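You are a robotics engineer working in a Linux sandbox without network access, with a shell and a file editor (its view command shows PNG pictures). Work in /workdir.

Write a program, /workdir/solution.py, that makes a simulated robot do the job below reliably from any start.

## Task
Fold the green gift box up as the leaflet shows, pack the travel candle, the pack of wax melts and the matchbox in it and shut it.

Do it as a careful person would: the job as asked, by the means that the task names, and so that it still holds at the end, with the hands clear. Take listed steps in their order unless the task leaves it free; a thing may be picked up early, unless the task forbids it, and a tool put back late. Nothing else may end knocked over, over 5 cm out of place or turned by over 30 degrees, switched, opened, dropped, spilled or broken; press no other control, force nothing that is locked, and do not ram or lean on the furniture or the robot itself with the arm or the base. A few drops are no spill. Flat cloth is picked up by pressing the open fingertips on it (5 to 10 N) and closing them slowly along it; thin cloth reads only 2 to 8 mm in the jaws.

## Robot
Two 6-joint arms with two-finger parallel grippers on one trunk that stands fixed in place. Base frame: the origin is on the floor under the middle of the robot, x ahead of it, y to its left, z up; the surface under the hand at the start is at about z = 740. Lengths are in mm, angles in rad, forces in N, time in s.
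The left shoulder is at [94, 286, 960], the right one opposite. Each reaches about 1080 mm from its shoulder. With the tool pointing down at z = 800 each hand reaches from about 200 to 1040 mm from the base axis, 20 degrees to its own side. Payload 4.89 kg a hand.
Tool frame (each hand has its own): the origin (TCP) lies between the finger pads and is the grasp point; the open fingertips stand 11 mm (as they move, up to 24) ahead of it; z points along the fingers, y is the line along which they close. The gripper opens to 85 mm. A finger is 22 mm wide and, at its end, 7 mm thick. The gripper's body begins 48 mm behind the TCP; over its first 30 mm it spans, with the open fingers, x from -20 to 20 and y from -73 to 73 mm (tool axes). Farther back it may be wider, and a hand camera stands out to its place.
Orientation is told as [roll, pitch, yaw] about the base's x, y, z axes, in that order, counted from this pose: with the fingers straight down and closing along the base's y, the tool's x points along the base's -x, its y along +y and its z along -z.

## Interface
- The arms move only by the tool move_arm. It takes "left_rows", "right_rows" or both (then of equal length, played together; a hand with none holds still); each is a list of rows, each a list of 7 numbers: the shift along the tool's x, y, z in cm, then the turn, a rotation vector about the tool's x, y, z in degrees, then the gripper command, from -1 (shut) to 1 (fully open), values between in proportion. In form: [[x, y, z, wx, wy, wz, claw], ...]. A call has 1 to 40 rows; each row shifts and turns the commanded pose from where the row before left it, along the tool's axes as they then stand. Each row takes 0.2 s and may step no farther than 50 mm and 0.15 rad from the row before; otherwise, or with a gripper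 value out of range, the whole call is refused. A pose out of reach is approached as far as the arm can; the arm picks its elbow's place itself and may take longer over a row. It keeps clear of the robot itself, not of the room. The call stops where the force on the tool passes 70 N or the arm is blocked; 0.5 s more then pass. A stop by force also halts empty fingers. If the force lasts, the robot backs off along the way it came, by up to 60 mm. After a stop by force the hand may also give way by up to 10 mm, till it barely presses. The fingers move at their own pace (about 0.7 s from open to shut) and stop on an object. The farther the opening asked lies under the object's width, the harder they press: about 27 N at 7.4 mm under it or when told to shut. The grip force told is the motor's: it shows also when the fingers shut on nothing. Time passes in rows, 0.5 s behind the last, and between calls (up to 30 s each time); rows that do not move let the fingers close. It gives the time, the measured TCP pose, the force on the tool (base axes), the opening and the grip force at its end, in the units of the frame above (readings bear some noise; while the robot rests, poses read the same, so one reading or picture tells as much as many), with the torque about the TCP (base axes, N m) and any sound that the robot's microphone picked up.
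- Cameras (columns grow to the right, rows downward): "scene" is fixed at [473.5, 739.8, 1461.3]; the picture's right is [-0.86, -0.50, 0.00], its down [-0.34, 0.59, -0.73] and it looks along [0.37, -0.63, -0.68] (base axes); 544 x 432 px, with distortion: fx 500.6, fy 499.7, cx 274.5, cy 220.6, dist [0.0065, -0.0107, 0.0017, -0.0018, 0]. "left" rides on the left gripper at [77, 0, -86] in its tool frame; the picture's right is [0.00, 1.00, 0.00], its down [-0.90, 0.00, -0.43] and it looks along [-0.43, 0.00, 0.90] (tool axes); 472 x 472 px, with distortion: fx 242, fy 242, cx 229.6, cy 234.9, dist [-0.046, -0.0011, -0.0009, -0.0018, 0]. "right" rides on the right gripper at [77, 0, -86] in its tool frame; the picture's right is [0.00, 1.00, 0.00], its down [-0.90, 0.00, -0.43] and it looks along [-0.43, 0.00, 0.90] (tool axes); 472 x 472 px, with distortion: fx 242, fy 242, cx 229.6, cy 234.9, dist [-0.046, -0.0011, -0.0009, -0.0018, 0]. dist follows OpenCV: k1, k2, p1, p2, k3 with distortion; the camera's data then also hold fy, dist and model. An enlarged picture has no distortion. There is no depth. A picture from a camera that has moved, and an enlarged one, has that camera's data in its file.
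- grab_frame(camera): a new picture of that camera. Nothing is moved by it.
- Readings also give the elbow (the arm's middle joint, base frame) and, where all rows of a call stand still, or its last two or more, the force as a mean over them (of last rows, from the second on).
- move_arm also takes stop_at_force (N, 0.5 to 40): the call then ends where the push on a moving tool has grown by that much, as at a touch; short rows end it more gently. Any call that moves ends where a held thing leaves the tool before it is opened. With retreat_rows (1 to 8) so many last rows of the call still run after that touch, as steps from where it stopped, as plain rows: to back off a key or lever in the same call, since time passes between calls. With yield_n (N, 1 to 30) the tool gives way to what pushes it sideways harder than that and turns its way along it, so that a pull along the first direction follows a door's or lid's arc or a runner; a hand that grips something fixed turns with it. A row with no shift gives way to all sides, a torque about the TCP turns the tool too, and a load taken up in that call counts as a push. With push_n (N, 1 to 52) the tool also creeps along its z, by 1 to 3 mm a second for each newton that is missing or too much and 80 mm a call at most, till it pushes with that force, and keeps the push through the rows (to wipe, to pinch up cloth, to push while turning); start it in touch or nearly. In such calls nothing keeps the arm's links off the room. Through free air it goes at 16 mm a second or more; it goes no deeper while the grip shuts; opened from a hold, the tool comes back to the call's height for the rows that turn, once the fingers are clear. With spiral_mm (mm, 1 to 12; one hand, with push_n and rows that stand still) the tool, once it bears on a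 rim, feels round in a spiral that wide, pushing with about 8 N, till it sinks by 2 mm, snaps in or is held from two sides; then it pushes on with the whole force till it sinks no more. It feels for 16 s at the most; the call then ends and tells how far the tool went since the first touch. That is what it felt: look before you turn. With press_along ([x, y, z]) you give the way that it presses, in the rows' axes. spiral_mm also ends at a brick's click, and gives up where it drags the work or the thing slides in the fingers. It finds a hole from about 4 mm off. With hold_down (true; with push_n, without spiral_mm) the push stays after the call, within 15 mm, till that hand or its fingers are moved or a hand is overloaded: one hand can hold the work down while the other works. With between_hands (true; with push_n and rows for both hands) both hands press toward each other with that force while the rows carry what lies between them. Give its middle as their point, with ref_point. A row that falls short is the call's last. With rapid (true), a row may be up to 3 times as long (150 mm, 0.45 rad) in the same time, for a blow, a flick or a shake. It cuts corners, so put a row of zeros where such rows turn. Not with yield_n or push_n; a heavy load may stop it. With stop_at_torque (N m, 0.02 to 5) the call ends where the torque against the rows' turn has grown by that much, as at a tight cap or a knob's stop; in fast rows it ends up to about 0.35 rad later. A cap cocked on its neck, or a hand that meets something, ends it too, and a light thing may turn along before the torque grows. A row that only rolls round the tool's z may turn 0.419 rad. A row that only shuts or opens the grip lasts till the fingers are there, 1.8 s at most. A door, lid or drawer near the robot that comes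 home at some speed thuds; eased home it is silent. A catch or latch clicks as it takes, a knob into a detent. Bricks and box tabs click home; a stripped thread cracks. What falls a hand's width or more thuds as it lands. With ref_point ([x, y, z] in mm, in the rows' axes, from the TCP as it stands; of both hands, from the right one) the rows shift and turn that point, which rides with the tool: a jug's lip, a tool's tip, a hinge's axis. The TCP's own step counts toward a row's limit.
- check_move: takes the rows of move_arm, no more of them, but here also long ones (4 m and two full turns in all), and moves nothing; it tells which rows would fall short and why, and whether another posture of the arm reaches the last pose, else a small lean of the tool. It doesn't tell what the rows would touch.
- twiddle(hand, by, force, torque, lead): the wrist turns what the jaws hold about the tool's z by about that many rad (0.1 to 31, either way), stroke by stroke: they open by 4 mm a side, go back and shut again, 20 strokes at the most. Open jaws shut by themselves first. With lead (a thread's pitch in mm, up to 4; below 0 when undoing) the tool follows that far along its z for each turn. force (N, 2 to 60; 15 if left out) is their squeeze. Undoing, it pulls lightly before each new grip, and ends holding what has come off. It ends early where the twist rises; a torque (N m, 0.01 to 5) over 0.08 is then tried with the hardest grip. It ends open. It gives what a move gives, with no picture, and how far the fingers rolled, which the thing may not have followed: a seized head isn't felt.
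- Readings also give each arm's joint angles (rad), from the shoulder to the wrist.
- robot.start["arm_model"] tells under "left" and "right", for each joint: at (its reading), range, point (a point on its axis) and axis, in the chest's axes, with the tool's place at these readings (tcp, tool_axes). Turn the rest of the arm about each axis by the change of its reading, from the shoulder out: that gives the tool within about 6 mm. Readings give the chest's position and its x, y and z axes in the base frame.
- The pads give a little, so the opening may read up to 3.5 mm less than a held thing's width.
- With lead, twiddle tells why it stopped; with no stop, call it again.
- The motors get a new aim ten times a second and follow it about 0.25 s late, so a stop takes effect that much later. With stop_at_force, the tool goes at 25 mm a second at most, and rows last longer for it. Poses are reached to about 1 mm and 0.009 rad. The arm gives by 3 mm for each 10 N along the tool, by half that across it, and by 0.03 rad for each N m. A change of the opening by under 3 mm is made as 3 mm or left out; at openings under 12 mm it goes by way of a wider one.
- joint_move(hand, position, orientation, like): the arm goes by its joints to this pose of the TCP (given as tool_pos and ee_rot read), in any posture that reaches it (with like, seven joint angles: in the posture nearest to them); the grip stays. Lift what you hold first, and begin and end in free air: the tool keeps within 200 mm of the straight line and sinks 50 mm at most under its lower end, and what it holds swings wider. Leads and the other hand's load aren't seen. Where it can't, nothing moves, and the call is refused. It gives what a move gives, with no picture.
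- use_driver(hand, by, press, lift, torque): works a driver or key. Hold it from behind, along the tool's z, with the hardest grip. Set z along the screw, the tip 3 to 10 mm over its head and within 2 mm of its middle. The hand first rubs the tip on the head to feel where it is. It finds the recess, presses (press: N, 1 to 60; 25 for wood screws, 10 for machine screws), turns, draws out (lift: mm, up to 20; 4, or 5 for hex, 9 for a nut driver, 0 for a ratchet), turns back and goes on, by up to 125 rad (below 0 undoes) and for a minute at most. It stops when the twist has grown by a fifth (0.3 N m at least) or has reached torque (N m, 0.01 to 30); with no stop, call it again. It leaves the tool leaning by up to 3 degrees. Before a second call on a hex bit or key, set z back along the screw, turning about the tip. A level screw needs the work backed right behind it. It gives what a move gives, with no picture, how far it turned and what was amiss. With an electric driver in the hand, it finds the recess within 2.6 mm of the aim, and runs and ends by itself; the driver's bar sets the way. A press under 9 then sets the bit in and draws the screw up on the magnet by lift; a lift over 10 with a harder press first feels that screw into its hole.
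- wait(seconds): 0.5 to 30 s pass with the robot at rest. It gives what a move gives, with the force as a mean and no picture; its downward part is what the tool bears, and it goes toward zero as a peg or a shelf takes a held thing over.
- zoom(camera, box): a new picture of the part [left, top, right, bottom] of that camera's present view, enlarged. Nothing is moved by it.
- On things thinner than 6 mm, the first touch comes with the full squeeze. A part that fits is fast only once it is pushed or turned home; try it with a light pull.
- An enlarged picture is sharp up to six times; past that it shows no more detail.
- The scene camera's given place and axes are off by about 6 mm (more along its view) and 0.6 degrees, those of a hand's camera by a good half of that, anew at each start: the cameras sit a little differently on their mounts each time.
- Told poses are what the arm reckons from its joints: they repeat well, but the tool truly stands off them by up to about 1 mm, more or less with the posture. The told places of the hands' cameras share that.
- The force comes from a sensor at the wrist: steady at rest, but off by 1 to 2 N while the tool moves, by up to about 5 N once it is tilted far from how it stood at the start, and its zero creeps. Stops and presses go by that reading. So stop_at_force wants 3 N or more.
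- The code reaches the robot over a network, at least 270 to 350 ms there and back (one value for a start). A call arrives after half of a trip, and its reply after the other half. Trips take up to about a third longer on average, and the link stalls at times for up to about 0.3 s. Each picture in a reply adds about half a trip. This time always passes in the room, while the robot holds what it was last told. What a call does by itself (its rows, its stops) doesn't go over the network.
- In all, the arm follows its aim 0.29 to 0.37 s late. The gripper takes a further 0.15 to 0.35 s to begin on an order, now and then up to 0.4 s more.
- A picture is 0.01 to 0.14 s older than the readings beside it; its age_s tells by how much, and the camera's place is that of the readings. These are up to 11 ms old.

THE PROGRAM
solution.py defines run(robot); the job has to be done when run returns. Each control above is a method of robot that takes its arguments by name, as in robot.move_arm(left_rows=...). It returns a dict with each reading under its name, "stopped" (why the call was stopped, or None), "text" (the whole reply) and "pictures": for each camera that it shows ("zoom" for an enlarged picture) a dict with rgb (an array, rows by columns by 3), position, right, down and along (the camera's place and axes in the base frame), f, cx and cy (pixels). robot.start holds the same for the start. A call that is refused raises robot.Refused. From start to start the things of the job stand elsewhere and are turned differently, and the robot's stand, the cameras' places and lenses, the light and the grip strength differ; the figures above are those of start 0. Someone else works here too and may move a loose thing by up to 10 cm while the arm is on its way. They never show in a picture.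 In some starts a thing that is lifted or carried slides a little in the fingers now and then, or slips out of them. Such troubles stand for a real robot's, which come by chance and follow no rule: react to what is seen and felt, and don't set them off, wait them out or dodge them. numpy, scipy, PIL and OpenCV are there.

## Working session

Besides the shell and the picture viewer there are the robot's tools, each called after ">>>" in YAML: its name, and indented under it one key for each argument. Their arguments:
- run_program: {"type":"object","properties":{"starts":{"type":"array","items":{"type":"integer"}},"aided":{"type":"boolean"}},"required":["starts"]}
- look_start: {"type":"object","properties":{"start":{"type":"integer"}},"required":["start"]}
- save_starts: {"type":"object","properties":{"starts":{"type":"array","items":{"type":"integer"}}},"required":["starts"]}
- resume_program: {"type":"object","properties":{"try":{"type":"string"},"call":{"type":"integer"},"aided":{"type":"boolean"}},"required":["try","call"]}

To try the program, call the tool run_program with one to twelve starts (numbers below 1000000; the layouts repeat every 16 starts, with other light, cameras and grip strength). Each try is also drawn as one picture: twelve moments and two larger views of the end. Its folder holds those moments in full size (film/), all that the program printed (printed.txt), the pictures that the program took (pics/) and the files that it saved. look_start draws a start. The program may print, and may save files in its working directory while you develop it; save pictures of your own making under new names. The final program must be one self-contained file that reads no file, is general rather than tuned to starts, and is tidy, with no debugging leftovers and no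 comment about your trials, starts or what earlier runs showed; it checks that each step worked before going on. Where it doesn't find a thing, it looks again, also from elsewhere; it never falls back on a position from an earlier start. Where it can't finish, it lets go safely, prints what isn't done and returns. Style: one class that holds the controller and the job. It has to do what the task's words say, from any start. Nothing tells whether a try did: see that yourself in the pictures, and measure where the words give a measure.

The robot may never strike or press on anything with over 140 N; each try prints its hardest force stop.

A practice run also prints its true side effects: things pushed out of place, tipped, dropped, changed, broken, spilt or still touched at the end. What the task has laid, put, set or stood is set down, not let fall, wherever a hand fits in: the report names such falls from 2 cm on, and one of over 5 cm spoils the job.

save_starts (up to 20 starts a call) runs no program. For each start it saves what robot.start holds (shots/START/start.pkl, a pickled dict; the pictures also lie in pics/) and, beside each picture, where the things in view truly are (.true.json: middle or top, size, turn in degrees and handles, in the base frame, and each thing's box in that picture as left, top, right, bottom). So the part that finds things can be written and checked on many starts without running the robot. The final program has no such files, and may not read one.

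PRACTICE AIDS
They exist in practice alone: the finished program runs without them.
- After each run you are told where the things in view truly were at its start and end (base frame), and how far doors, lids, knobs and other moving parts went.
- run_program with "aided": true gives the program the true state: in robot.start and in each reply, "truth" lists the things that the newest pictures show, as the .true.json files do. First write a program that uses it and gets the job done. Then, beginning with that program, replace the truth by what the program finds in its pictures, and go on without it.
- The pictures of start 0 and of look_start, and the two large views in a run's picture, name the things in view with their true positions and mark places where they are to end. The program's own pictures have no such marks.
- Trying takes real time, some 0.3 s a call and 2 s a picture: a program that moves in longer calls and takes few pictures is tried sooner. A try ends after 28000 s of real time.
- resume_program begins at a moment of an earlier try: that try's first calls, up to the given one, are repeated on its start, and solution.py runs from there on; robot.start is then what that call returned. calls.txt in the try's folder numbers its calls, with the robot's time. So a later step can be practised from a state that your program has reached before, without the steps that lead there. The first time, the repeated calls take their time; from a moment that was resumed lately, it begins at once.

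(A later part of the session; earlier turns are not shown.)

>>> run_program:
  starts: [630,640,641,642,643,644,645,646,647,648,649,650]

```text
start 630: the program ran to its end; ended at 1012 s after 347 calls; force stops 0; side effects: none; picture: runs/073_start630/film.png
truly, at the start (base frame, mm): green gift box middle [744.0, 217.0, 741.0], turned -105.0 degrees; travel candle middle [986.0, 442.0, 753.0], turned -69.0 degrees; green gift box inside top [748.0, 216.0, 742.0], turned -105.0 degrees; pack of wax melts middle [1007.0, -22.0, 749.0], turned 54.0 degrees; matchbox middle [962.0, -208.0, 748.0], turned 145.0 degrees; green gift box left front ear middle [693.0, 346.0, 741.0], turned to -0.0 degrees (shut 90.0, open 0.0); green gift box left wall top middle [783.0, 365.0, 741.0], turned to 0.0 degrees (shut 90.0, open 0.0); green gift box left inner wall middle [791.0, 396.0, 741.0], turned to 0.0 degrees (shut 90.0, open 0.0); green gift box left outer wall middle [775.0, 334.0, 741.0], turned to -0.0 degrees (shut 90.0, open 0.0); green gift box front wall middle [664.0, 238.0, 741.0], turned to 0.0 degrees (shut 90.0, open 0.0); green gift box right inner wall middle [698.0, 38.0, 741.0], turned to 0.0 degrees (shut 90.0, open 0.0); green gift box left back ear middle [852.0, 305.0, 741.0], turned to 0.0 degrees (shut 90.0, open 0.0); green gift box right wall top middle [706.0, 69.0, 741.0], turned to 0.0 degrees (shut 90.0, open 0.0); green gift box right outer wall middle [714.0, 100.0, 741.0], turned to -0.0 degrees (shut 90.0, open 0.0); green gift box right front ear middle [637.0, 129.0, 741.0], turned to -0.0 degrees (shut 90.0, open 0.0); green gift box back wall middle [825.0, 196.0, 741.0], turned to -0.0 degrees (shut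 90.0, open 0.0)
truly, at the end (base frame, mm): green gift box middle [747.0, 115.0, 741.0], turned -90.0 degrees; travel candle middle [764.0, 67.0, 755.0], turned -102.0 degrees; green gift box inside top [751.0, 115.0, 742.0], turned -90.0 degrees; pack of wax melts middle [754.0, 167.0, 751.0], turned -3.0 degrees; matchbox middle [733.0, 118.0, 750.0], turned -180.0 degrees; green gift box left wall top middle [748.0, 203.0, 801.0], turned to 89.1 degrees (shut 90.0, open 0.0); green gift box left lid wing middle [747.0, 196.0, 777.0], turned to 91.5 degrees (shut 90.0, open 0.0); green gift box left back ear middle [777.0, 203.0, 769.0], turned to 89.5 degrees (shut 90.0, open 0.0); green gift box left outer wall middle [748.0, 206.0, 771.0], turned to 89.6 degrees (shut 90.0, open 0.0); green gift box left inner wall middle [748.0, 201.0, 772.0], turned to 90.8 degrees (shut 90.0, open 0.0); green gift box left front ear middle [717.0, 203.0, 770.0], turned to 89.5 degrees (shut 90.0, open 0.0); green gift box lid middle [747.0, 115.0, 799.0], turned to 90.9 degrees (shut 90.0, open 0.0); green gift box back wall middle [800.0, 114.0, 771.0], turned to 91.1 degrees (shut 90.0, open 0.0); green gift box tuck flap middle [695.0, 115.0, 770.0], turned to 88.7 degrees (shut 90.0, open 0.0); green gift box front wall middle [693.0, 115.0, 771.0], turned to 89.2 degrees (shut 90.0, open 0.0); green gift box right wall top middle [747.0, 26.0, 801.0], turned to 89.0 degrees (shut 90.0, open 0.0)
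truly, parts that move: green gift box left front ear turns from 90 (shut) to 0 (open) degrees: -0 at the start, -3.8 to 155.7 on the way, 89.5 at the end; green gift box left wall top turns from 90 (shut) to 0 (open) degrees: 0 at the start, 0 to 102.5 on the way, 89.1 at the end; green gift box left inner wall turns from 90 (shut) to 0 (open) degrees: 0 at the start, 0 to 102.8 on the way, 90.8 at the end; green gift box left outer wall turns from 90 (shut) to 0 (open) degrees: -0 at the start, -0.3 to 90.5 on the way, 89.6 at the end; green gift box front wall turns from 90 (shut) to 0 (open) degrees: 0 at the start, -16.1 to 141 on the way, 89.2 at the end; green gift box right inner wall turns from 90 (shut) to 0 (open) degrees: 0 at the start, 0 to 95.9 on the way, 91.3 at the end; green gift box left back ear turns from 90 (shut) to 0 (open) degrees: 0 at the start, -0.1 to 162.5 on the way, 89.5 at the end; green gift box right wall top turns from 90 (shut) to 0 (open) degrees: 0 at the start, 0 to 100.6 on the way, 89 at the end
The box is folded, packed and shut.

start 640: the program ran to its end; ended at 993 s after 350 calls; force stops 0; side effects: none; picture: runs/073_start640/film.png
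truly, at the start (base frame, mm): green gift box middle [723.0, 197.0, 741.0], turned -80.0 degrees; travel candle middle [932.0, 410.0, 753.0], turned -36.0 degrees; green gift box inside top [727.0, 198.0, 742.0], turned -80.0 degrees; pack of wax melts middle [807.0, -87.0, 749.0], turned -152.0 degrees; matchbox middle [899.0, -40.0, 748.0], turned -161.0 degrees; green gift box left inner wall middle [692.0, 379.0, 741.0], turned to 0.0 degrees (shut 90.0, open 0.0); green gift box left wall top middle [697.0, 348.0, 741.0], turned to 0.0 degrees (shut 90.0, open 0.0); green gift box left front ear middle [624.0, 293.0, 741.0], turned to -0.0 degrees (shut 90.0, open 0.0); green gift box left outer wall middle [703.0, 316.0, 741.0], turned to -0.0 degrees (shut 90.0, open 0.0); green gift box right inner wall middle [754.0, 14.0, 741.0], turned to 0.0 degrees (shut 90.0, open 0.0); green gift box left back ear middle [785.0, 321.0, 741.0], turned to 0.0 degrees (shut 90.0, open 0.0); green gift box right wall top middle [749.0, 46.0, 741.0], turned to 0.0 degrees (shut 90.0, open 0.0); green gift box front wall middle [641.0, 183.0, 741.0], turned to 0.0 degrees (shut 90.0, open 0.0); green gift box right front ear middle [661.0, 73.0, 741.0], turned to -0.0 degrees (shut 90.0, open 0.0); green gift box right outer wall middle [743.0, 78.0, 741.0], turned to -0.0 degrees (shut 90.0, open 0.0); green gift box left lid wing middle [870.0, 329.0, 741.0], turned to 0.0 degrees (shut 90.0, open 0.0)
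truly, at the end (base frame, mm): green gift box middle [698.0, 194.0, 741.0], turned -90.0 degrees; travel candle middle [714.0, 147.0, 755.0], turned -66.0 degrees; green gift box inside top [702.0, 194.0, 742.0], turned -90.0 degrees; pack of wax melts middle [708.0, 245.0, 751.0], turned -6.0 degrees; matchbox middle [683.0, 198.0, 750.0], turned -179.0 degrees; green gift box left wall top middle [697.0, 283.0, 801.0], turned to 88.9 degrees (shut 90.0, open 0.0); green gift box left lid wing middle [697.0, 276.0, 777.0], turned to 91.4 degrees (shut 90.0, open 0.0); green gift box left back ear middle [727.0, 283.0, 769.0], turned to 89.5 degrees (shut 90.0, open 0.0); green gift box left outer wall middle [697.0, 285.0, 771.0], turned to 89.6 degrees (shut 90.0, open 0.0); green gift box left inner wall middle [697.0, 280.0, 772.0], turned to 91.2 degrees (shut 90.0, open 0.0); green gift box left front ear middle [667.0, 282.0, 770.0], turned to 89.5 degrees (shut 90.0, open 0.0); green gift box lid middle [698.0, 194.0, 799.0], turned to 91.0 degrees (shut 90.0, open 0.0); green gift box right wall top middle [698.0, 105.0, 801.0], turned to 89.0 degrees (shut 90.0, open 0.0); green gift box back wall middle [751.0, 194.0, 771.0], turned to 91.2 degrees (shut 90.0, open 0.0); green gift box right front ear middle [668.0, 105.0, 770.0], turned to 89.6 degrees (shut 90.0, open 0.0); green gift box right outer wall middle [698.0, 103.0, 771.0], turned to 89.6 degrees (shut 90.0, open 0.0)
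truly, parts that move: green gift box left inner wall turns from 90 (shut) to 0 (open) degrees: 0 at the start, 0 to 106.6 on the way, 91.2 at the end; green gift box left wall top turns from 90 (shut) to 0 (open) degrees: 0 at the start, 0 to 102.1 on the way, 88.9 at the end; green gift box left front ear turns from 90 (shut) to 0 (open) degrees: -0 at the start, -4.7 to 157.1 on the way, 89.5 at the end; green gift box left outer wall turns from 90 (shut) to 0 (open) degrees: -0 at the start, -0 to 90.3 on the way, 89.6 at the end; green gift box right inner wall turns from 90 (shut) to 0 (open) degrees: 0 at the start, 0 to 104.2 on the way, 91.3 at the end; green gift box left back ear turns from 90 (shut) to 0 (open) degrees: 0 at the start, -0.1 to 157.7 on the way, 89.5 at the end; green gift box right wall top turns from 90 (shut) to 0 (open) degrees: 0 at the start, 0 to 101.8 on the way, 89 at the end; green gift box front wall turns from 90 (shut) to 0 (open) degrees: 0 at the start, -16.8 to 141.9 on the way, 89.2 at the end
The box is folded, packed and shut.

start 641: the program ran to its end; ended at 973 s after 360 calls; force stops 0; side effects: none; picture: runs/073_start641/film.png
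truly, at the start (base frame, mm): green gift box middle [770.0, 216.0, 741.0], turned -126.0 degrees; travel candle middle [971.0, 507.0, 753.0], turned -139.0 degrees; green gift box inside top [773.0, 214.0, 742.0], turned -126.0 degrees; pack of wax melts middle [872.0, 20.0, 751.0], turned 9.0 degrees; matchbox middle [940.0, -135.0, 748.0], turned -56.0 degrees; green gift box right inner wall middle [661.0, 67.0, 741.0], turned to -0.0 degrees (shut 90.0, open 0.0); green gift box right wall top middle [680.0, 92.0, 741.0], turned to -0.0 degrees (shut 90.0, open 0.0); green gift box right back ear middle [770.0, 78.0, 741.0], turned to 0.0 degrees (shut 90.0, open 0.0); green gift box left front ear middle [770.0, 355.0, 741.0], turned to -0.0 degrees (shut 90.0, open 0.0); green gift box right outer wall middle [699.0, 119.0, 741.0], turned to 0.0 degrees (shut 90.0, open 0.0); green gift box front wall middle [703.0, 265.0, 741.0], turned to 0.0 degrees (shut 90.0, open 0.0); green gift box right lid wing middle [843.0, 33.0, 741.0], turned to -0.0 degrees (shut 90.0, open 0.0); green gift box right front ear middle [638.0, 174.0, 741.0], turned to 0.0 degrees (shut 90.0, open 0.0); green gift box left outer wall middle [841.0, 314.0, 741.0], turned to -0.0 degrees (shut 90.0, open 0.0); green gift box left wall top middle [860.0, 340.0, 741.0], turned to -0.0 degrees (shut 90.0, open 0.0); green gift box left inner wall middle [879.0, 366.0, 741.0], turned to -0.0 degrees (shut 90.0, open 0.0)
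truly, at the end (base frame, mm): green gift box middle [699.0, 215.0, 741.0], turned -90.0 degrees; travel candle middle [714.0, 169.0, 755.0], turned -142.0 degrees; green gift box inside top [703.0, 215.0, 742.0], turned -90.0 degrees; pack of wax melts middle [705.0, 268.0, 751.0], turned -3.0 degrees; matchbox middle [682.0, 219.0, 750.0], turned 0.0 degrees; green gift box left wall top middle [699.0, 304.0, 801.0], turned to 88.7 degrees (shut 90.0, open 0.0); green gift box left lid wing middle [699.0, 297.0, 777.0], turned to 91.1 degrees (shut 90.0, open 0.0); green gift box left back ear middle [729.0, 304.0, 769.0], turned to 89.5 degrees (shut 90.0, open 0.0); green gift box left outer wall middle [699.0, 306.0, 771.0], turned to 89.6 degrees (shut 90.0, open 0.0); green gift box left inner wall middle [699.0, 301.0, 772.0], turned to 91.3 degrees (shut 90.0, open 0.0); green gift box left front ear middle [669.0, 304.0, 770.0], turned to 89.5 degrees (shut 90.0, open 0.0); green gift box lid middle [699.0, 215.0, 799.0], turned to 91.0 degrees (shut 90.0, open 0.0); green gift box back wall middle [752.0, 215.0, 771.0], turned to 91.1 degrees (shut 90.0, open 0.0); green gift box right wall top middle [699.0, 127.0, 801.0], turned to 89.7 degrees (shut 90.0, open 0.0); green gift box tuck flap middle [647.0, 215.0, 770.0], turned to 88.6 degrees (shut 90.0, open 0.0); green gift box front wall middle [645.0, 215.0, 771.0], turned to 89.3 degrees (shut 90.0, open 0.0)
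truly, parts that move: green gift box right inner wall turns from 90 (shut) to 0 (open) degrees: -0 at the start, -0 to 95.2 on the way, 90.6 at the end; green gift box right wall top turns from 90 (shut) to 0 (open) degrees: -0 at the start, -0 to 101.8 on the way, 89.7 at the end; green gift box right back ear turns from 90 (shut) to 0 (open) degrees: 0 at the start, -0.4 to 161.7 on the way, 90 at the end; green gift box left front ear turns from 90 (shut) to 0 (open) degrees: -0 at the start, -1.3 to 156.4 on the way, 89.5 at the end; green gift box right outer wall turns from 90 (shut) to 0 (open) degrees: 0 at the start, 0 to 90.5 on the way, 89.6 at the end; green gift box front wall turns from 90 (shut) to 0 (open) degrees: 0 at the start, -15.9 to 140.9 on the way, 89.3 at the end; green gift box right lid wing turns from 90 (shut) to 0 (open) degrees: -0 at the start, -0 to 152.4 on the way, 89.5 at the end; green gift box right front ear turns from 90 (shut) to 0 (open) degrees: 0 at the start, -3.7 to 155.2 on the way, 89.9 at the end
The box is folded, packed and shut.

start 642: the program ran to its end; ended at 958 s after 333 calls; force stops 0; side effects: none; picture: runs/073_start642/film.png
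truly, at the start (base frame, mm): green gift box middle [767.0, 232.0, 741.0], turned -102.0 degrees; travel candle middle [928.0, 431.0, 753.0], turned 119.0 degrees; green gift box inside top [771.0, 231.0, 742.0], turned -102.0 degrees; pack of wax melts middle [805.0, -198.0, 749.0], turned -20.0 degrees; matchbox middle [907.0, -194.0, 748.0], turned 156.0 degrees; green gift box left front ear middle [711.0, 358.0, 741.0], turned to -0.0 degrees (shut 90.0, open 0.0); green gift box front wall middle [686.0, 249.0, 741.0], turned to 0.0 degrees (shut 90.0, open 0.0); green gift box right front ear middle [664.0, 139.0, 741.0], turned to -0.0 degrees (shut 90.0, open 0.0); green gift box left outer wall middle [792.0, 350.0, 741.0], turned to -0.0 degrees (shut 90.0, open 0.0); green gift box left wall top middle [799.0, 382.0, 741.0], turned to 0.0 degrees (shut 90.0, open 0.0); green gift box left inner wall middle [806.0, 413.0, 741.0], turned to 0.0 degrees (shut 90.0, open 0.0); green gift box right outer wall middle [742.0, 113.0, 741.0], turned to -0.0 degrees (shut 90.0, open 0.0); green gift box left back ear middle [871.0, 324.0, 741.0], turned to 0.0 degrees (shut 90.0, open 0.0); green gift box right wall top middle [736.0, 82.0, 741.0], turned to 0.0 degrees (shut 90.0, open 0.0); green gift box right inner wall middle [729.0, 51.0, 741.0], turned to 0.0 degrees (shut 90.0, open 0.0); green gift box back wall middle [849.0, 215.0, 741.0], turned to -0.0 degrees (shut 90.0, open 0.0)
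truly, at the end (base frame, mm): green gift box middle [745.0, 136.0, 741.0], turned -89.0 degrees; travel candle middle [758.0, 90.0, 755.0], turned 111.0 degrees; matchbox middle [730.0, 140.0, 750.0], turned -180.0 degrees; green gift box left wall top middle [744.0, 225.0, 801.0], turned to 88.6 degrees (shut 90.0, open 0.0); green gift box left lid wing middle [744.0, 218.0, 777.0], turned to 91.9 degrees (shut 90.0, open 0.0); green gift box left back ear middle [773.0, 225.0, 769.0], turned to 89.5 degrees (shut 90.0, open 0.0); green gift box left outer wall middle [744.0, 227.0, 771.0], turned to 89.6 degrees (shut 90.0, open 0.0); green gift box left inner wall middle [744.0, 222.0, 772.0], turned to 91.4 degrees (shut 90.0, open 0.0); green gift box left front ear middle [714.0, 224.0, 770.0], turned to 89.5 degrees (shut 90.0, open 0.0); green gift box lid middle [745.0, 136.0, 799.0], turned to 91.0 degrees (shut 90.0, open 0.0); green gift box right wall top middle [746.0, 48.0, 801.0], turned to 88.9 degrees (shut 90.0, open 0.0); green gift box back wall middle [798.0, 137.0, 771.0], turned to 91.1 degrees (shut 90.0, open 0.0); green gift box tuck flap middle [693.0, 136.0, 770.0], turned to 88.6 degrees (shut 90.0, open 0.0); green gift box right front ear middle [716.0, 47.0, 770.0], turned to 89.5 degrees (shut 90.0, open 0.0); green gift box front wall middle [691.0, 136.0, 771.0], turned to 89.3 degrees (shut 90.0, open 0.0); green gift box right outer wall middle [746.0, 45.0, 771.0], turned to 89.6 degrees (shut 90.0, open 0.0)
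truly, parts that move: green gift box left front ear turns from 90 (shut) to 0 (open) degrees: -0 at the start, -1.3 to 155.2 on the way, 89.5 at the end; green gift box front wall turns from 90 (shut) to 0 (open) degrees: 0 at the start, -15.9 to 141.3 on the way, 89.3 at the end; green gift box right front ear turns from 90 (shut) to 0 (open) degrees: -0 at the start, -4.1 to 156 on the way, 89.5 at the end; green gift box left outer wall turns from 90 (shut) to 0 (open) degrees: -0 at the start, -0.6 to 90.6 on the way, 89.6 at the end; green gift box left wall top turns from 90 (shut) to 0 (open) degrees: 0 at the start, 0 to 98.8 on the way, 88.6 at the end; green gift box left inner wall turns from 90 (shut) to 0 (open) degrees: 0 at the start, 0 to 97 on the way, 91.4 at the end; green gift box right outer wall turns from 90 (shut) to 0 (open) degrees: -0 at the start, -0.3 to 90.5 on the way, 89.6 at the end; green gift box left back ear turns from 90 (shut) to 0 (open) degrees: 0 at the start, 0 to 162.9 on the way, 89.5 at the end
The box is folded, packed and shut.

start 643: the program ran to its end; ended at 1024 s after 360 calls; force stops 0; side effects: none; picture: runs/073_start643/film.png
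truly, at the start (base frame, mm): green gift box middle [780.0, 157.0, 741.0], turned 42.0 degrees; travel candle middle [991.0, 484.0, 753.0], turned -35.0 degrees; green gift box inside top [777.0, 160.0, 742.0], turned 42.0 degrees; pack of wax melts middle [1047.0, -182.0, 749.0], turned 122.0 degrees; matchbox middle [910.0, -184.0, 748.0], turned 138.0 degrees; green gift box right lid wing middle [747.0, 351.0, 741.0], turned to 0.0 degrees (shut 90.0, open 0.0); green gift box lid middle [670.0, 281.0, 741.0], turned to -0.0 degrees (shut 90.0, open 0.0); green gift box tuck flap middle [617.0, 340.0, 741.0], turned to -0.0 degrees (shut 90.0, open 0.0); green gift box back wall middle [724.0, 219.0, 741.0], turned to -0.0 degrees (shut 90.0, open 0.0); green gift box right back ear middle [809.0, 292.0, 741.0], turned to 0.0 degrees (shut 90.0, open 0.0); green gift box left lid wing middle [590.0, 212.0, 741.0], turned to -0.0 degrees (shut 90.0, open 0.0); green gift box right outer wall middle [870.0, 237.0, 741.0], turned to -0.0 degrees (shut 90.0, open 0.0); green gift box left back ear middle [642.0, 144.0, 741.0], turned to 0.0 degrees (shut 90.0, open 0.0); green gift box right wall top middle [894.0, 258.0, 741.0], turned to 0.0 degrees (shut 90.0, open 0.0); green gift box right inner wall middle [918.0, 280.0, 741.0], turned to 0.0 degrees (shut 90.0, open 0.0); green gift box left outer wall middle [689.0, 76.0, 741.0], turned to -0.0 degrees (shut 90.0, open 0.0)
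truly, at the end (base frame, mm): green gift box middle [743.0, 158.0, 741.0], turned -91.0 degrees; travel candle middle [757.0, 112.0, 755.0], turned -68.0 degrees; green gift box inside top [747.0, 158.0, 742.0], turned -91.0 degrees; pack of wax melts middle [752.0, 210.0, 751.0], turned 172.0 degrees; matchbox middle [728.0, 162.0, 750.0], turned 179.0 degrees; green gift box left wall top middle [744.0, 247.0, 801.0], turned to 89.0 degrees (shut 90.0, open 0.0); green gift box left lid wing middle [744.0, 240.0, 777.0], turned to 91.0 degrees (shut 90.0, open 0.0); green gift box left back ear middle [774.0, 246.0, 769.0], turned to 89.5 degrees (shut 90.0, open 0.0); green gift box left outer wall middle [744.0, 249.0, 771.0], turned to 89.6 degrees (shut 90.0, open 0.0); green gift box left inner wall middle [744.0, 244.0, 772.0], turned to 91.1 degrees (shut 90.0, open 0.0); green gift box left front ear middle [714.0, 247.0, 770.0], turned to 89.5 degrees (shut 90.0, open 0.0); green gift box lid middle [743.0, 158.0, 799.0], turned to 91.1 degrees (shut 90.0, open 0.0); green gift box back wall middle [796.0, 157.0, 771.0], turned to 91.0 degrees (shut 90.0, open 0.0); green gift box right wall top middle [742.0, 69.0, 801.0], turned to 88.8 degrees (shut 90.0, open 0.0); green gift box tuck flap middle [691.0, 159.0, 770.0], turned to 88.5 degrees (shut 90.0, open 0.0); green gift box front wall middle [689.0, 159.0, 771.0], turned to 89.4 degrees (shut 90.0, open 0.0)
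truly, parts that move: green gift box right lid wing turns from 90 (shut) to 0 (open) degrees: 0 at the start, 0 to 156.8 on the way, 92.4 at the end; green gift box lid turns from 90 (shut) to 0 (open) degrees: -0 at the start, -27.4 to 91.1 on the way, 91.1 at the end; green gift box tuck flap turns from 90 (shut) to 0 (open) degrees: -0 at the start, -0.1 to 118.9 on the way, 88.5 at the end; green gift box back wall turns from 90 (shut) to 0 (open) degrees: -0 at the start, -0.9 to 138.1 on the way, 91 at the end; green gift box right back ear turns from 90 (shut) to 0 (open) degrees: 0 at the start, 0 to 162.2 on the way, 90 at the end; green gift box left lid wing turns from 90 (shut) to 0 (open) degrees: -0 at the start, -0 to 154.2 on the way, 91 at the end; green gift box right outer wall turns from 90 (shut) to 0 (open) degrees: -0 at the start, -0.5 to 90.5 on the way, 89.6 at the end; green gift box left back ear turns from 90 (shut) to 0 (open) degrees: 0 at the start, -0.2 to 162 on the way, 89.5 at the end
The box is folded, packed and shut.

start 644: the program ran to its end; ended at 924 s after 326 calls; force stops 0; side effects: none; picture: runs/073_start644/film.png
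truly, at the start (base frame, mm): green gift box middle [759.0, 210.0, 741.0], turned -83.0 degrees; travel candle middle [677.0, 501.0, 753.0], turned 105.0 degrees; green gift box inside top [763.0, 210.0, 742.0], turned -83.0 degrees; pack of wax melts middle [948.0, -70.0, 749.0], turned 45.0 degrees; matchbox middle [711.0, -110.0, 748.0], turned 26.0 degrees; green gift box left inner wall middle [736.0, 393.0, 741.0], turned to 0.0 degrees (shut 90.0, open 0.0); green gift box left wall top middle [740.0, 362.0, 741.0], turned to 0.0 degrees (shut 90.0, open 0.0); green gift box left front ear middle [664.0, 311.0, 741.0], turned to -0.0 degrees (shut 90.0, open 0.0); green gift box left outer wall middle [744.0, 330.0, 741.0], turned to -0.0 degrees (shut 90.0, open 0.0); green gift box left back ear middle [826.0, 331.0, 741.0], turned to 0.0 degrees (shut 90.0, open 0.0); green gift box front wall middle [676.0, 200.0, 741.0], turned to 0.0 degrees (shut 90.0, open 0.0); green gift box left lid wing middle [912.0, 334.0, 741.0], turned to 0.0 degrees (shut 90.0, open 0.0); green gift box right inner wall middle [781.0, 26.0, 741.0], turned to 0.0 degrees (shut 90.0, open 0.0); green gift box back wall middle [842.0, 220.0, 741.0], turned to -0.0 degrees (shut 90.0, open 0.0); green gift box right front ear middle [691.0, 89.0, 741.0], turned to -0.0 degrees (shut 90.0, open 0.0); green gift box right wall top middle [778.0, 58.0, 741.0], turned to 0.0 degrees (shut 90.0, open 0.0)
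truly, at the end (base frame, mm): green gift box middle [695.0, 198.0, 741.0], turned -91.0 degrees; travel candle middle [709.0, 150.0, 755.0], turned 69.0 degrees; green gift box inside top [699.0, 198.0, 742.0], turned -91.0 degrees; pack of wax melts middle [704.0, 248.0, 751.0], turned -5.0 degrees; green gift box left wall top middle [696.0, 286.0, 801.0], turned to 89.3 degrees (shut 90.0, open 0.0); green gift box left lid wing middle [696.0, 280.0, 777.0], turned to 90.9 degrees (shut 90.0, open 0.0); green gift box left back ear middle [726.0, 286.0, 769.0], turned to 89.5 degrees (shut 90.0, open 0.0); green gift box left outer wall middle [696.0, 289.0, 771.0], turned to 89.6 degrees (shut 90.0, open 0.0); green gift box left inner wall middle [696.0, 284.0, 772.0], turned to 90.7 degrees (shut 90.0, open 0.0); green gift box left front ear middle [666.0, 287.0, 770.0], turned to 89.5 degrees (shut 90.0, open 0.0); green gift box lid middle [695.0, 198.0, 799.0], turned to 91.0 degrees (shut 90.0, open 0.0); green gift box back wall middle [748.0, 197.0, 771.0], turned to 91.1 degrees (shut 90.0, open 0.0); green gift box right wall top middle [695.0, 109.0, 801.0], turned to 88.7 degrees (shut 90.0, open 0.0); green gift box tuck flap middle [643.0, 198.0, 770.0], turned to 88.6 degrees (shut 90.0, open 0.0); green gift box front wall middle [641.0, 198.0, 771.0], turned to 89.3 degrees (shut 90.0, open 0.0); green gift box right front ear middle [664.0, 110.0, 770.0], turned to 89.9 degrees (shut 90.0, open 0.0)
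truly, parts that move: green gift box left inner wall turns from 90 (shut) to 0 (open) degrees: 0 at the start, 0 to 95.2 on the way, 90.7 at the end; green gift box left wall top turns from 90 (shut) to 0 (open) degrees: 0 at the start, 0 to 102 on the way, 89.3 at the end; green gift box left front ear turns from 90 (shut) to 0 (open) degrees: -0 at the start, -1.3 to 155.7 on the way, 89.5 at the end; green gift box left outer wall turns from 90 (shut) to 0 (open) degrees: -0 at the start, -0.6 to 90.5 on the way, 89.6 at the end; green gift box left back ear turns from 90 (shut) to 0 (open) degrees: 0 at the start, 0 to 160.4 on the way, 89.5 at the end; green gift box front wall turns from 90 (shut) to 0 (open) degrees: 0 at the start, -16 to 141.5 on the way, 89.3 at the end; green gift box left lid wing turns from 90 (shut) to 0 (open) degrees: 0 at the start, 0 to 154.1 on the way, 90.9 at the end; green gift box right inner wall turns from 90 (shut) to 0 (open) degrees: 0 at the start, 0 to 104.8 on the way, 91.6 at the end
The box is folded, packed and shut.

start 645: the program ran to its end; ended at 891 s after 314 calls; force stops 0; side effects: none; picture: runs/073_start645/film.png
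truly, at the start (base frame, mm): green gift box middle [749.0, 281.0, 741.0], turned -94.0 degrees; travel candle middle [907.0, 508.0, 753.0], turned 93.0 degrees; green gift box inside top [753.0, 280.0, 742.0], turned -94.0 degrees; pack of wax melts middle [716.0, -69.0, 749.0], turned -159.0 degrees; matchbox middle [705.0, -183.0, 748.0], turned 72.0 degrees; green gift box left front ear middle [675.0, 398.0, 741.0], turned to -0.0 degrees (shut 90.0, open 0.0); green gift box front wall middle [666.0, 286.0, 741.0], turned to 0.0 degrees (shut 90.0, open 0.0); green gift box left outer wall middle [757.0, 401.0, 741.0], turned to -0.0 degrees (shut 90.0, open 0.0); green gift box left wall top middle [759.0, 434.0, 741.0], turned to 0.0 degrees (shut 90.0, open 0.0); green gift box left inner wall middle [761.0, 465.0, 741.0], turned to 0.0 degrees (shut 90.0, open 0.0); green gift box right front ear middle [660.0, 175.0, 741.0], turned to -0.0 degrees (shut 90.0, open 0.0); green gift box left back ear middle [838.0, 387.0, 741.0], turned to 0.0 degrees (shut 90.0, open 0.0); green gift box back wall middle [832.0, 275.0, 741.0], turned to -0.0 degrees (shut 90.0, open 0.0); green gift box right outer wall middle [741.0, 160.0, 741.0], turned to -0.0 degrees (shut 90.0, open 0.0); green gift box right wall top middle [739.0, 128.0, 741.0], turned to 0.0 degrees (shut 90.0, open 0.0); green gift box right back ear middle [823.0, 164.0, 741.0], turned to 0.0 degrees (shut 90.0, open 0.0)
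truly, at the end (base frame, mm): green gift box middle [695.0, 223.0, 741.0], turned -90.0 degrees; travel candle middle [710.0, 176.0, 755.0], turned 91.0 degrees; green gift box inside top [699.0, 223.0, 742.0], turned -90.0 degrees; pack of wax melts middle [701.0, 275.0, 751.0], turned 178.0 degrees; green gift box left wall top middle [695.0, 312.0, 801.0], turned to 88.8 degrees (shut 90.0, open 0.0); green gift box left lid wing middle [695.0, 305.0, 777.0], turned to 91.7 degrees (shut 90.0, open 0.0); green gift box left back ear middle [725.0, 311.0, 769.0], turned to 89.5 degrees (shut 90.0, open 0.0); green gift box left outer wall middle [695.0, 314.0, 771.0], turned to 89.6 degrees (shut 90.0, open 0.0); green gift box left inner wall middle [695.0, 309.0, 772.0], turned to 91.3 degrees (shut 90.0, open 0.0); green gift box left front ear middle [665.0, 312.0, 770.0], turned to 89.5 degrees (shut 90.0, open 0.0); green gift box lid middle [695.0, 223.0, 799.0], turned to 91.0 degrees (shut 90.0, open 0.0); green gift box back wall middle [748.0, 223.0, 771.0], turned to 91.0 degrees (shut 90.0, open 0.0); green gift box right wall top middle [695.0, 134.0, 801.0], turned to 88.8 degrees (shut 90.0, open 0.0); green gift box tuck flap middle [643.0, 223.0, 770.0], turned to 88.5 degrees (shut 90.0, open 0.0); green gift box front wall middle [641.0, 223.0, 771.0], turned to 89.3 degrees (shut 90.0, open 0.0); green gift box right front ear middle [664.0, 135.0, 770.0], turned to 89.5 degrees (shut 90.0, open 0.0)
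truly, parts that move: green gift box left front ear turns from 90 (shut) to 0 (open) degrees: -0 at the start, -1.3 to 156.3 on the way, 89.5 at the end; green gift box front wall turns from 90 (shut) to 0 (open) degrees: 0 at the start, -15.9 to 142.2 on the way, 89.3 at the end; green gift box left outer wall turns from 90 (shut) to 0 (open) degrees: -0 at the start, -1.3 to 90.4 on the way, 89.6 at the end; green gift box left wall top turns from 90 (shut) to 0 (open) degrees: 0 at the start, 0 to 100.6 on the way, 88.8 at the end; green gift box left inner wall turns from 90 (shut) to 0 (open) degrees: 0 at the start, 0 to 99.6 on the way, 91.3 at the end; green gift box right front ear turns from 90 (shut) to 0 (open) degrees: -0 at the start, -5 to 156 on the way, 89.5 at the end; green gift box left back ear turns from 90 (shut) to 0 (open) degrees: 0 at the start, 0 to 159.5 on the way, 89.5 at the end; green gift box back wall turns from 90 (shut) to 0 (open) degrees: -0 at the start, -1.4 to 137.6 on the way, 91 at the end
The box is folded, packed and shut.

start 646: the program ran to its end; ended at 937 s after 323 calls; force stops 0; side effects: none; picture: runs/073_start646/film.png
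truly, at the start (base frame, mm): green gift box middle [744.0, 217.0, 741.0], turned -105.0 degrees; travel candle middle [986.0, 442.0, 753.0], turned -69.0 degrees; green gift box inside top [748.0, 216.0, 742.0], turned -105.0 degrees; pack of wax melts middle [1007.0, -22.0, 749.0], turned 54.0 degrees; matchbox middle [962.0, -208.0, 748.0], turned 145.0 degrees; green gift box left front ear middle [693.0, 346.0, 741.0], turned to -0.0 degrees (shut 90.0, open 0.0); green gift box front wall middle [664.0, 238.0, 741.0], turned to 0.0 degrees (shut 90.0, open 0.0); green gift box left outer wall middle [775.0, 334.0, 741.0], turned to -0.0 degrees (shut 90.0, open 0.0); green gift box left wall top middle [783.0, 365.0, 741.0], turned to 0.0 degrees (shut 90.0, open 0.0); green gift box left inner wall middle [791.0, 396.0, 741.0], turned to 0.0 degrees (shut 90.0, open 0.0); green gift box right inner wall middle [698.0, 38.0, 741.0], turned to 0.0 degrees (shut 90.0, open 0.0); green gift box right front ear middle [637.0, 129.0, 741.0], turned to -0.0 degrees (shut 90.0, open 0.0); green gift box right wall top middle [706.0, 69.0, 741.0], turned to 0.0 degrees (shut 90.0, open 0.0); green gift box left back ear middle [852.0, 305.0, 741.0], turned to 0.0 degrees (shut 90.0, open 0.0); green gift box back wall middle [825.0, 196.0, 741.0], turned to -0.0 degrees (shut 90.0, open 0.0); green gift box right outer wall middle [714.0, 100.0, 741.0], turned to -0.0 degrees (shut 90.0, open 0.0)
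truly, at the end (base frame, mm): green gift box middle [746.0, 138.0, 741.0], turned -90.0 degrees; travel candle middle [759.0, 91.0, 755.0], turned -105.0 degrees; green gift box inside top [750.0, 138.0, 742.0], turned -90.0 degrees; pack of wax melts middle [756.0, 190.0, 751.0], turned -8.0 degrees; matchbox middle [729.0, 140.0, 750.0], turned 179.0 degrees; green gift box left wall top middle [747.0, 227.0, 801.0], turned to 89.1 degrees (shut 90.0, open 0.0); green gift box left lid wing middle [746.0, 219.0, 777.0], turned to 93.4 degrees (shut 90.0, open 0.0); green gift box left back ear middle [776.0, 227.0, 769.0], turned to 89.5 degrees (shut 90.0, open 0.0); green gift box left outer wall middle [747.0, 229.0, 771.0], turned to 89.6 degrees (shut 90.0, open 0.0); green gift box left inner wall middle [747.0, 224.0, 772.0], turned to 91.0 degrees (shut 90.0, open 0.0); green gift box left front ear middle [716.0, 227.0, 770.0], turned to 89.5 degrees (shut 90.0, open 0.0); green gift box lid middle [747.0, 138.0, 799.0], turned to 91.0 degrees (shut 90.0, open 0.0); green gift box right wall top middle [746.0, 49.0, 801.0], turned to 89.1 degrees (shut 90.0, open 0.0); green gift box back wall middle [799.0, 138.0, 771.0], turned to 91.0 degrees (shut 90.0, open 0.0); green gift box right front ear middle [716.0, 50.0, 770.0], turned to 89.8 degrees (shut 90.0, open 0.0); green gift box tuck flap middle [695.0, 138.0, 770.0], turned to 88.6 degrees (shut 90.0, open 0.0)
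truly, parts that move: green gift box left front ear turns from 90 (shut) to 0 (open) degrees: -0 at the start, -3 to 157 on the way, 89.5 at the end; green gift box front wall turns from 90 (shut) to 0 (open) degrees: 0 at the start, -16.9 to 140.3 on the way, 89.3 at the end; green gift box left outer wall turns from 90 (shut) to 0 (open) degrees: -0 at the start, -0 to 90.5 on the way, 89.6 at the end; green gift box left wall top turns from 90 (shut) to 0 (open) degrees: 0 at the start, 0 to 99.9 on the way, 89.1 at the end; green gift box left inner wall turns from 90 (shut) to 0 (open) degrees: 0 at the start, 0 to 103.8 on the way, 91 at the end; green gift box right inner wall turns from 90 (shut) to 0 (open) degrees: 0 at the start, 0 to 99.3 on the way, 91.2 at the end; green gift box right front ear turns from 90 (shut) to 0 (open) degrees: -0 at the start, -1.3 to 154.6 on the way, 89.8 at the end; green gift box right wall top turns from 90 (shut) to 0 (open) degrees: 0 at the start, 0 to 95.6 on the way, 89.1 at the end
The box is folded, packed and shut.

start 647: the program ran to its end; ended at 947 s after 337 calls; force stops 0; side effects: none; picture: runs/073_start647/film.png
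truly, at the start (base frame, mm): green gift box middle [780.0, 54.0, 741.0], turned -71.0 degrees; travel candle middle [743.0, 371.0, 753.0], turned 78.0 degrees; green gift box inside top [784.0, 56.0, 742.0], turned -71.0 degrees; pack of wax melts middle [989.0, -210.0, 749.0], turned -33.0 degrees; matchbox middle [722.0, -204.0, 748.0], turned -7.0 degrees; green gift box left inner wall middle [721.0, 230.0, 741.0], turned to 0.0 degrees (shut 90.0, open 0.0); green gift box left wall top middle [731.0, 200.0, 741.0], turned to 0.0 degrees (shut 90.0, open 0.0); green gift box left outer wall middle [741.0, 169.0, 741.0], turned to -0.0 degrees (shut 90.0, open 0.0); green gift box left back ear middle [822.0, 186.0, 741.0], turned to 0.0 degrees (shut 90.0, open 0.0); green gift box left front ear middle [667.0, 135.0, 741.0], turned to -0.0 degrees (shut 90.0, open 0.0); green gift box left lid wing middle [905.0, 207.0, 741.0], turned to 0.0 degrees (shut 90.0, open 0.0); green gift box right front ear middle [738.0, -78.0, 741.0], turned to -0.0 degrees (shut 90.0, open 0.0); green gift box front wall middle [701.0, 28.0, 741.0], turned to 0.0 degrees (shut 90.0, open 0.0); green gift box back wall middle [859.0, 81.0, 741.0], turned to -0.0 degrees (shut 90.0, open 0.0); green gift box right wall top middle [828.0, -91.0, 741.0], turned to 0.0 degrees (shut 90.0, open 0.0); green gift box right outer wall middle [818.0, -60.0, 741.0], turned to -0.0 degrees (shut 90.0, open 0.0)
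truly, at the end (base frame, mm): green gift box middle [696.0, 53.0, 741.0], turned -91.0 degrees; travel candle middle [713.0, 7.0, 755.0], turned -82.0 degrees; green gift box inside top [700.0, 53.0, 742.0], turned -91.0 degrees; pack of wax melts middle [702.0, 105.0, 751.0], turned -4.0 degrees; green gift box left wall top middle [697.0, 142.0, 801.0], turned to 88.8 degrees (shut 90.0, open 0.0); green gift box left lid wing middle [697.0, 135.0, 777.0], turned to 91.3 degrees (shut 90.0, open 0.0); green gift box left back ear middle [727.0, 142.0, 769.0], turned to 89.5 degrees (shut 90.0, open 0.0); green gift box left outer wall middle [697.0, 144.0, 771.0], turned to 89.6 degrees (shut 90.0, open 0.0); green gift box left inner wall middle [697.0, 140.0, 772.0], turned to 91.2 degrees (shut 90.0, open 0.0); green gift box left front ear middle [667.0, 142.0, 770.0], turned to 89.5 degrees (shut 90.0, open 0.0); green gift box lid middle [696.0, 53.0, 799.0], turned to 91.1 degrees (shut 90.0, open 0.0); green gift box back wall middle [749.0, 53.0, 771.0], turned to 91.1 degrees (shut 90.0, open 0.0); green gift box right wall top middle [695.0, -35.0, 801.0], turned to 86.9 degrees (shut 90.0, open 0.0); green gift box tuck flap middle [644.0, 54.0, 770.0], turned to 88.5 degrees (shut 90.0, open 0.0); green gift box front wall middle [642.0, 54.0, 771.0], turned to 89.3 degrees (shut 90.0, open 0.0); green gift box right front ear middle [665.0, -35.0, 770.0], turned to 89.9 degrees (shut 90.0, open 0.0)
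truly, parts that move: green gift box left inner wall turns from 90 (shut) to 0 (open) degrees: 0 at the start, 0 to 95.8 on the way, 91.2 at the end; green gift box left wall top turns from 90 (shut) to 0 (open) degrees: 0 at the start, 0 to 100.8 on the way, 88.8 at the end; green gift box left outer wall turns from 90 (shut) to 0 (open) degrees: -0 at the start, -0.6 to 90.7 on the way, 89.6 at the end; green gift box left back ear turns from 90 (shut) to 0 (open) degrees: 0 at the start, 0 to 163.9 on the way, 89.5 at the end; green gift box left front ear turns from 90 (shut) to 0 (open) degrees: -0 at the start, -1.3 to 156.6 on the way, 89.5 at the end; green gift box left lid wing turns from 90 (shut) to 0 (open) degrees: 0 at the start, 0 to 155.5 on the way, 91.3 at the end; green gift box right front ear turns from 90 (shut) to 0 (open) degrees: -0 at the start, -3.7 to 155.4 on the way, 89.9 at the end; green gift box front wall turns from 90 (shut) to 0 (open) degrees: 0 at the start, -15.9 to 140.9 on the way, 89.3 at the end
The box is folded, packed and shut.

start 648: the program ran to its end; ended at 939 s after 325 calls; force stops 0; side effects: none; picture: runs/073_start648/film.png
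truly, at the start (base frame, mm): green gift box middle [754.0, 198.0, 741.0], turned -150.0 degrees; travel candle middle [1022.0, 209.0, 753.0], turned -24.0 degrees; green gift box inside top [756.0, 195.0, 742.0], turned -150.0 degrees; pack of wax melts middle [800.0, -167.0, 749.0], turned -13.0 degrees; matchbox middle [623.0, -9.0, 748.0], turned 17.0 degrees; green gift box right front ear middle [616.0, 213.0, 741.0], turned to -0.0 degrees (shut 90.0, open 0.0); green gift box front wall middle [712.0, 270.0, 741.0], turned to 0.0 degrees (shut 90.0, open 0.0); green gift box right outer wall middle [649.0, 138.0, 741.0], turned to -0.0 degrees (shut 90.0, open 0.0); green gift box right wall top middle [621.0, 121.0, 741.0], turned to 0.0 degrees (shut 90.0, open 0.0); green gift box right inner wall middle [594.0, 105.0, 741.0], turned to 0.0 degrees (shut 90.0, open 0.0); green gift box right lid wing middle [747.0, 1.0, 741.0], turned to 0.0 degrees (shut 90.0, open 0.0); green gift box right back ear middle [698.0, 71.0, 741.0], turned to 0.0 degrees (shut 90.0, open 0.0); green gift box left front ear middle [809.0, 325.0, 741.0], turned to -0.0 degrees (shut 90.0, open 0.0); green gift box back wall middle [796.0, 126.0, 741.0], turned to -0.0 degrees (shut 90.0, open 0.0); green gift box left outer wall middle [858.0, 259.0, 741.0], turned to -0.0 degrees (shut 90.0, open 0.0); green gift box lid middle [837.0, 55.0, 741.0], turned to -0.0 degrees (shut 90.0, open 0.0)
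truly, at the end (base frame, mm): green gift box middle [710.0, 174.0, 741.0], turned -101.0 degrees; travel candle middle [714.0, 126.0, 755.0], turned -42.0 degrees; green gift box inside top [713.0, 173.0, 742.0], turned -101.0 degrees; pack of wax melts middle [725.0, 223.0, 751.0], turned -12.0 degrees; matchbox middle [695.0, 181.0, 750.0], turned 169.0 degrees; green gift box left wall top middle [726.0, 261.0, 801.0], turned to 89.1 degrees (shut 90.0, open 0.0); green gift box left back ear middle [755.0, 255.0, 769.0], turned to 89.5 degrees (shut 90.0, open 0.0); green gift box left lid wing middle [724.0, 254.0, 777.0], turned to 91.3 degrees (shut 90.0, open 0.0); green gift box left outer wall middle [726.0, 263.0, 771.0], turned to 89.6 degrees (shut 90.0, open 0.0); green gift box left inner wall middle [725.0, 258.0, 772.0], turned to 90.9 degrees (shut 90.0, open 0.0); green gift box left front ear middle [696.0, 266.0, 770.0], turned to 89.5 degrees (shut 90.0, open 0.0); green gift box lid middle [710.0, 174.0, 799.0], turned to 91.1 degrees (shut 90.0, open 0.0); green gift box back wall middle [762.0, 164.0, 771.0], turned to 91.0 degrees (shut 90.0, open 0.0); green gift box right wall top middle [693.0, 86.0, 801.0], turned to 88.9 degrees (shut 90.0, open 0.0); green gift box tuck flap middle [659.0, 183.0, 770.0], turned to 88.5 degrees (shut 90.0, open 0.0); green gift box front wall middle [657.0, 184.0, 771.0], turned to 89.4 degrees (shut 90.0, open 0.0)
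truly, parts that move: green gift box right front ear turns from 90 (shut) to 0 (open) degrees: -0 at the start, -4.3 to 154.9 on the way, 89.6 at the end; green gift box front wall turns from 90 (shut) to 0 (open) degrees: 0 at the start, -16.4 to 141.4 on the way, 89.4 at the end; green gift box right outer wall turns from 90 (shut) to 0 (open) degrees: -0 at the start, -0.5 to 90.4 on the way, 89.6 at the end; green gift box right wall top turns from 90 (shut) to 0 (open) degrees: 0 at the start, 0 to 102.2 on the way, 88.9 at the end; green gift box right inner wall turns from 90 (shut) to 0 (open) degrees: 0 at the start, 0 to 106.6 on the way, 91.5 at the end; green gift box right lid wing turns from 90 (shut) to 0 (open) degrees: 0 at the start, 0 to 154.1 on the way, 90.5 at the end; green gift box right back ear turns from 90 (shut) to 0 (open) degrees: 0 at the start, 0 to 162.3 on the way, 89.6 at the end; green gift box left front ear turns from 90 (shut) to 0 (open) degrees: -0 at the start, -1.3 to 155.9 on the way, 89.5 at the end
The box is folded, packed and shut.

start 649: the program ran to its end; ended at 1026 s after 357 calls; force stops 0; side effects: none; picture: runs/073_start649/film.png
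truly, at the start (base frame, mm): green gift box middle [833.0, 138.0, 741.0], turned 55.0 degrees; travel candle middle [919.0, 521.0, 753.0], turned 122.0 degrees; green gift box inside top [830.0, 140.0, 742.0], turned 55.0 degrees; pack of wax melts middle [837.0, -109.0, 749.0], turned 22.0 degrees; matchbox middle [932.0, -132.0, 748.0], turned 69.0 degrees; green gift box tuck flap middle [632.0, 278.0, 741.0], turned to -0.0 degrees (shut 90.0, open 0.0); green gift box lid middle [697.0, 233.0, 741.0], turned to -0.0 degrees (shut 90.0, open 0.0); green gift box right lid wing middle [756.0, 320.0, 741.0], turned to 0.0 degrees (shut 90.0, open 0.0); green gift box left lid wing middle [636.0, 148.0, 741.0], turned to 0.0 degrees (shut 90.0, open 0.0); green gift box back wall middle [764.0, 186.0, 741.0], turned to -0.0 degrees (shut 90.0, open 0.0); green gift box left inner wall middle [727.0, -14.0, 741.0], turned to 0.0 degrees (shut 90.0, open 0.0); green gift box right back ear middle [830.0, 277.0, 741.0], turned to 0.0 degrees (shut 90.0, open 0.0); green gift box left back ear middle [702.0, 93.0, 741.0], turned to 0.0 degrees (shut 90.0, open 0.0); green gift box left wall top middle [745.0, 12.0, 741.0], turned to 0.0 degrees (shut 90.0, open 0.0); green gift box left outer wall middle [764.0, 39.0, 741.0], turned to -0.0 degrees (shut 90.0, open 0.0); green gift box right outer wall middle [902.0, 237.0, 741.0], turned to -0.0 degrees (shut 90.0, open 0.0)
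truly, at the end (base frame, mm): green gift box middle [741.0, 138.0, 741.0], turned -89.0 degrees; travel candle middle [757.0, 90.0, 755.0], turned 84.0 degrees; green gift box inside top [745.0, 138.0, 742.0], turned -89.0 degrees; pack of wax melts middle [747.0, 187.0, 751.0], turned 0.0 degrees; matchbox middle [726.0, 140.0, 750.0], turned 1.0 degrees; green gift box left wall top middle [739.0, 227.0, 801.0], turned to 88.5 degrees (shut 90.0, open 0.0); green gift box left lid wing middle [739.0, 219.0, 777.0], turned to 93.1 degrees (shut 90.0, open 0.0); green gift box left back ear middle [769.0, 227.0, 769.0], turned to 89.5 degrees (shut 90.0, open 0.0); green gift box left outer wall middle [739.0, 229.0, 771.0], turned to 89.6 degrees (shut 90.0, open 0.0); green gift box left inner wall middle [739.0, 224.0, 772.0], turned to 91.6 degrees (shut 90.0, open 0.0); green gift box left front ear middle [709.0, 226.0, 770.0], turned to 89.5 degrees (shut 90.0, open 0.0); green gift box lid middle [741.0, 138.0, 799.0], turned to 91.0 degrees (shut 90.0, open 0.0); green gift box right wall top middle [743.0, 49.0, 801.0], turned to 88.5 degrees (shut 90.0, open 0.0); green gift box back wall middle [794.0, 139.0, 771.0], turned to 91.1 degrees (shut 90.0, open 0.0); green gift box right front ear middle [713.0, 49.0, 770.0], turned to 89.6 degrees (shut 90.0, open 0.0); green gift box tuck flap middle [689.0, 137.0, 770.0], turned to 88.6 degrees (shut 90.0, open 0.0)
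truly, parts that move: green gift box tuck flap turns from 90 (shut) to 0 (open) degrees: -0 at the start, -0.1 to 121.6 on the way, 88.6 at the end; green gift box lid turns from 90 (shut) to 0 (open) degrees: -0 at the start, -16 to 91.1 on the way, 91 at the end; green gift box right lid wing turns from 90 (shut) to 0 (open) degrees: 0 at the start, 0 to 154.2 on the way, 91.1 at the end; green gift box left lid wing turns from 90 (shut) to 0 (open) degrees: 0 at the start, 0 to 156.9 on the way, 93.1 at the end; green gift box back wall turns from 90 (shut) to 0 (open) degrees: -0 at the start, -0.4 to 137.9 on the way, 91.1 at the end; green gift box left inner wall turns from 90 (shut) to 0 (open) degrees: 0 at the start, 0 to 104.7 on the way, 91.6 at the end; green gift box right back ear turns from 90 (shut) to 0 (open) degrees: 0 at the start, 0 to 160.8 on the way, 89.6 at the end; green gift box left back ear turns from 90 (shut) to 0 (open) degrees: 0 at the start, -0.2 to 162.6 on the way, 89.5 at the end
The box is folded, packed and shut.

start 650: the program ran to its end; ended at 932 s after 332 calls; force stops 0; side effects: none; picture: runs/073_start650/film.png
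truly, at the start (base frame, mm): green gift box middle [728.0, 94.0, 741.0], turned -67.0 degrees; travel candle middle [904.0, 563.0, 753.0], turned 62.0 degrees; green gift box inside top [732.0, 96.0, 742.0], turned -67.0 degrees; pack of wax melts middle [756.0, -161.0, 749.0], turned 41.0 degrees; matchbox middle [641.0, -277.0, 748.0], turned 120.0 degrees; green gift box left inner wall middle [656.0, 265.0, 741.0], turned to 0.0 degrees (shut 90.0, open 0.0); green gift box left wall top middle [669.0, 236.0, 741.0], turned to 0.0 degrees (shut 90.0, open 0.0); green gift box left back ear middle [760.0, 229.0, 741.0], turned to 0.0 degrees (shut 90.0, open 0.0); green gift box left outer wall middle [681.0, 206.0, 741.0], turned to -0.0 degrees (shut 90.0, open 0.0); green gift box left lid wing middle [841.0, 256.0, 741.0], turned to 0.0 degrees (shut 90.0, open 0.0); green gift box left front ear middle [609.0, 166.0, 741.0], turned to -0.0 degrees (shut 90.0, open 0.0); green gift box back wall middle [805.0, 127.0, 741.0], turned to -0.0 degrees (shut 90.0, open 0.0); green gift box lid middle [881.0, 159.0, 741.0], turned to -0.0 degrees (shut 90.0, open 0.0); green gift box front wall middle [652.0, 62.0, 741.0], turned to 0.0 degrees (shut 90.0, open 0.0); green gift box right front ear middle [697.0, -41.0, 741.0], turned to -0.0 degrees (shut 90.0, open 0.0); green gift box tuck flap middle [954.0, 190.0, 741.0], turned to -0.0 degrees (shut 90.0, open 0.0)
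truly, at the end (base frame, mm): green gift box middle [691.0, 84.0, 741.0], turned -90.0 degrees; travel candle middle [705.0, 37.0, 755.0], turned 57.0 degrees; green gift box inside top [695.0, 84.0, 742.0], turned -90.0 degrees; pack of wax melts middle [694.0, 135.0, 751.0], turned 2.0 degrees; green gift box left wall top middle [691.0, 173.0, 801.0], turned to 89.1 degrees (shut 90.0, open 0.0); green gift box left lid wing middle [691.0, 166.0, 777.0], turned to 90.9 degrees (shut 90.0, open 0.0); green gift box left back ear middle [721.0, 172.0, 769.0], turned to 89.5 degrees (shut 90.0, open 0.0); green gift box left outer wall middle [691.0, 175.0, 771.0], turned to 89.6 degrees (shut 90.0, open 0.0); green gift box left inner wall middle [691.0, 170.0, 772.0], turned to 91.0 degrees (shut 90.0, open 0.0); green gift box left front ear middle [661.0, 173.0, 770.0], turned to 89.5 degrees (shut 90.0, open 0.0); green gift box lid middle [691.0, 84.0, 799.0], turned to 91.1 degrees (shut 90.0, open 0.0); green gift box back wall middle [744.0, 84.0, 771.0], turned to 91.0 degrees (shut 90.0, open 0.0); green gift box tuck flap middle [639.0, 84.0, 770.0], turned to 88.5 degrees (shut 90.0, open 0.0); green gift box front wall middle [637.0, 84.0, 771.0], turned to 89.4 degrees (shut 90.0, open 0.0); green gift box right wall top middle [690.0, -5.0, 801.0], turned to 87.4 degrees (shut 90.0, open 0.0); green gift box right front ear middle [660.0, -4.0, 770.0], turned to 89.8 degrees (shut 90.0, open 0.0)
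truly, parts that move: green gift box left inner wall turns from 90 (shut) to 0 (open) degrees: 0 at the start, 0 to 101.3 on the way, 91 at the end; green gift box left wall top turns from 90 (shut) to 0 (open) degrees: 0 at the start, 0 to 103.1 on the way, 89.1 at the end; green gift box left back ear turns from 90 (shut) to 0 (open) degrees: 0 at the start, 0 to 162.8 on the way, 89.5 at the end; green gift box left outer wall turns from 90 (shut) to 0 (open) degrees: -0 at the start, -0.6 to 90.5 on the way, 89.6 at the end; green gift box left lid wing turns from 90 (shut) to 0 (open) degrees: 0 at the start, 0 to 154.1 on the way, 90.9 at the end; green gift box left front ear turns from 90 (shut) to 0 (open) degrees: -0 at the start, -1.3 to 155.7 on the way, 89.5 at the end; green gift box back wall turns from 90 (shut) to 0 (open) degrees: -0 at the start, -1.8 to 137.3 on the way, 91 at the end; green gift box lid turns from 90 (shut) to 0 (open) degrees: -0 at the start, -26.4 to 91.1 on the way, 91.1 at the end
The box is folded, packed and shut.
```

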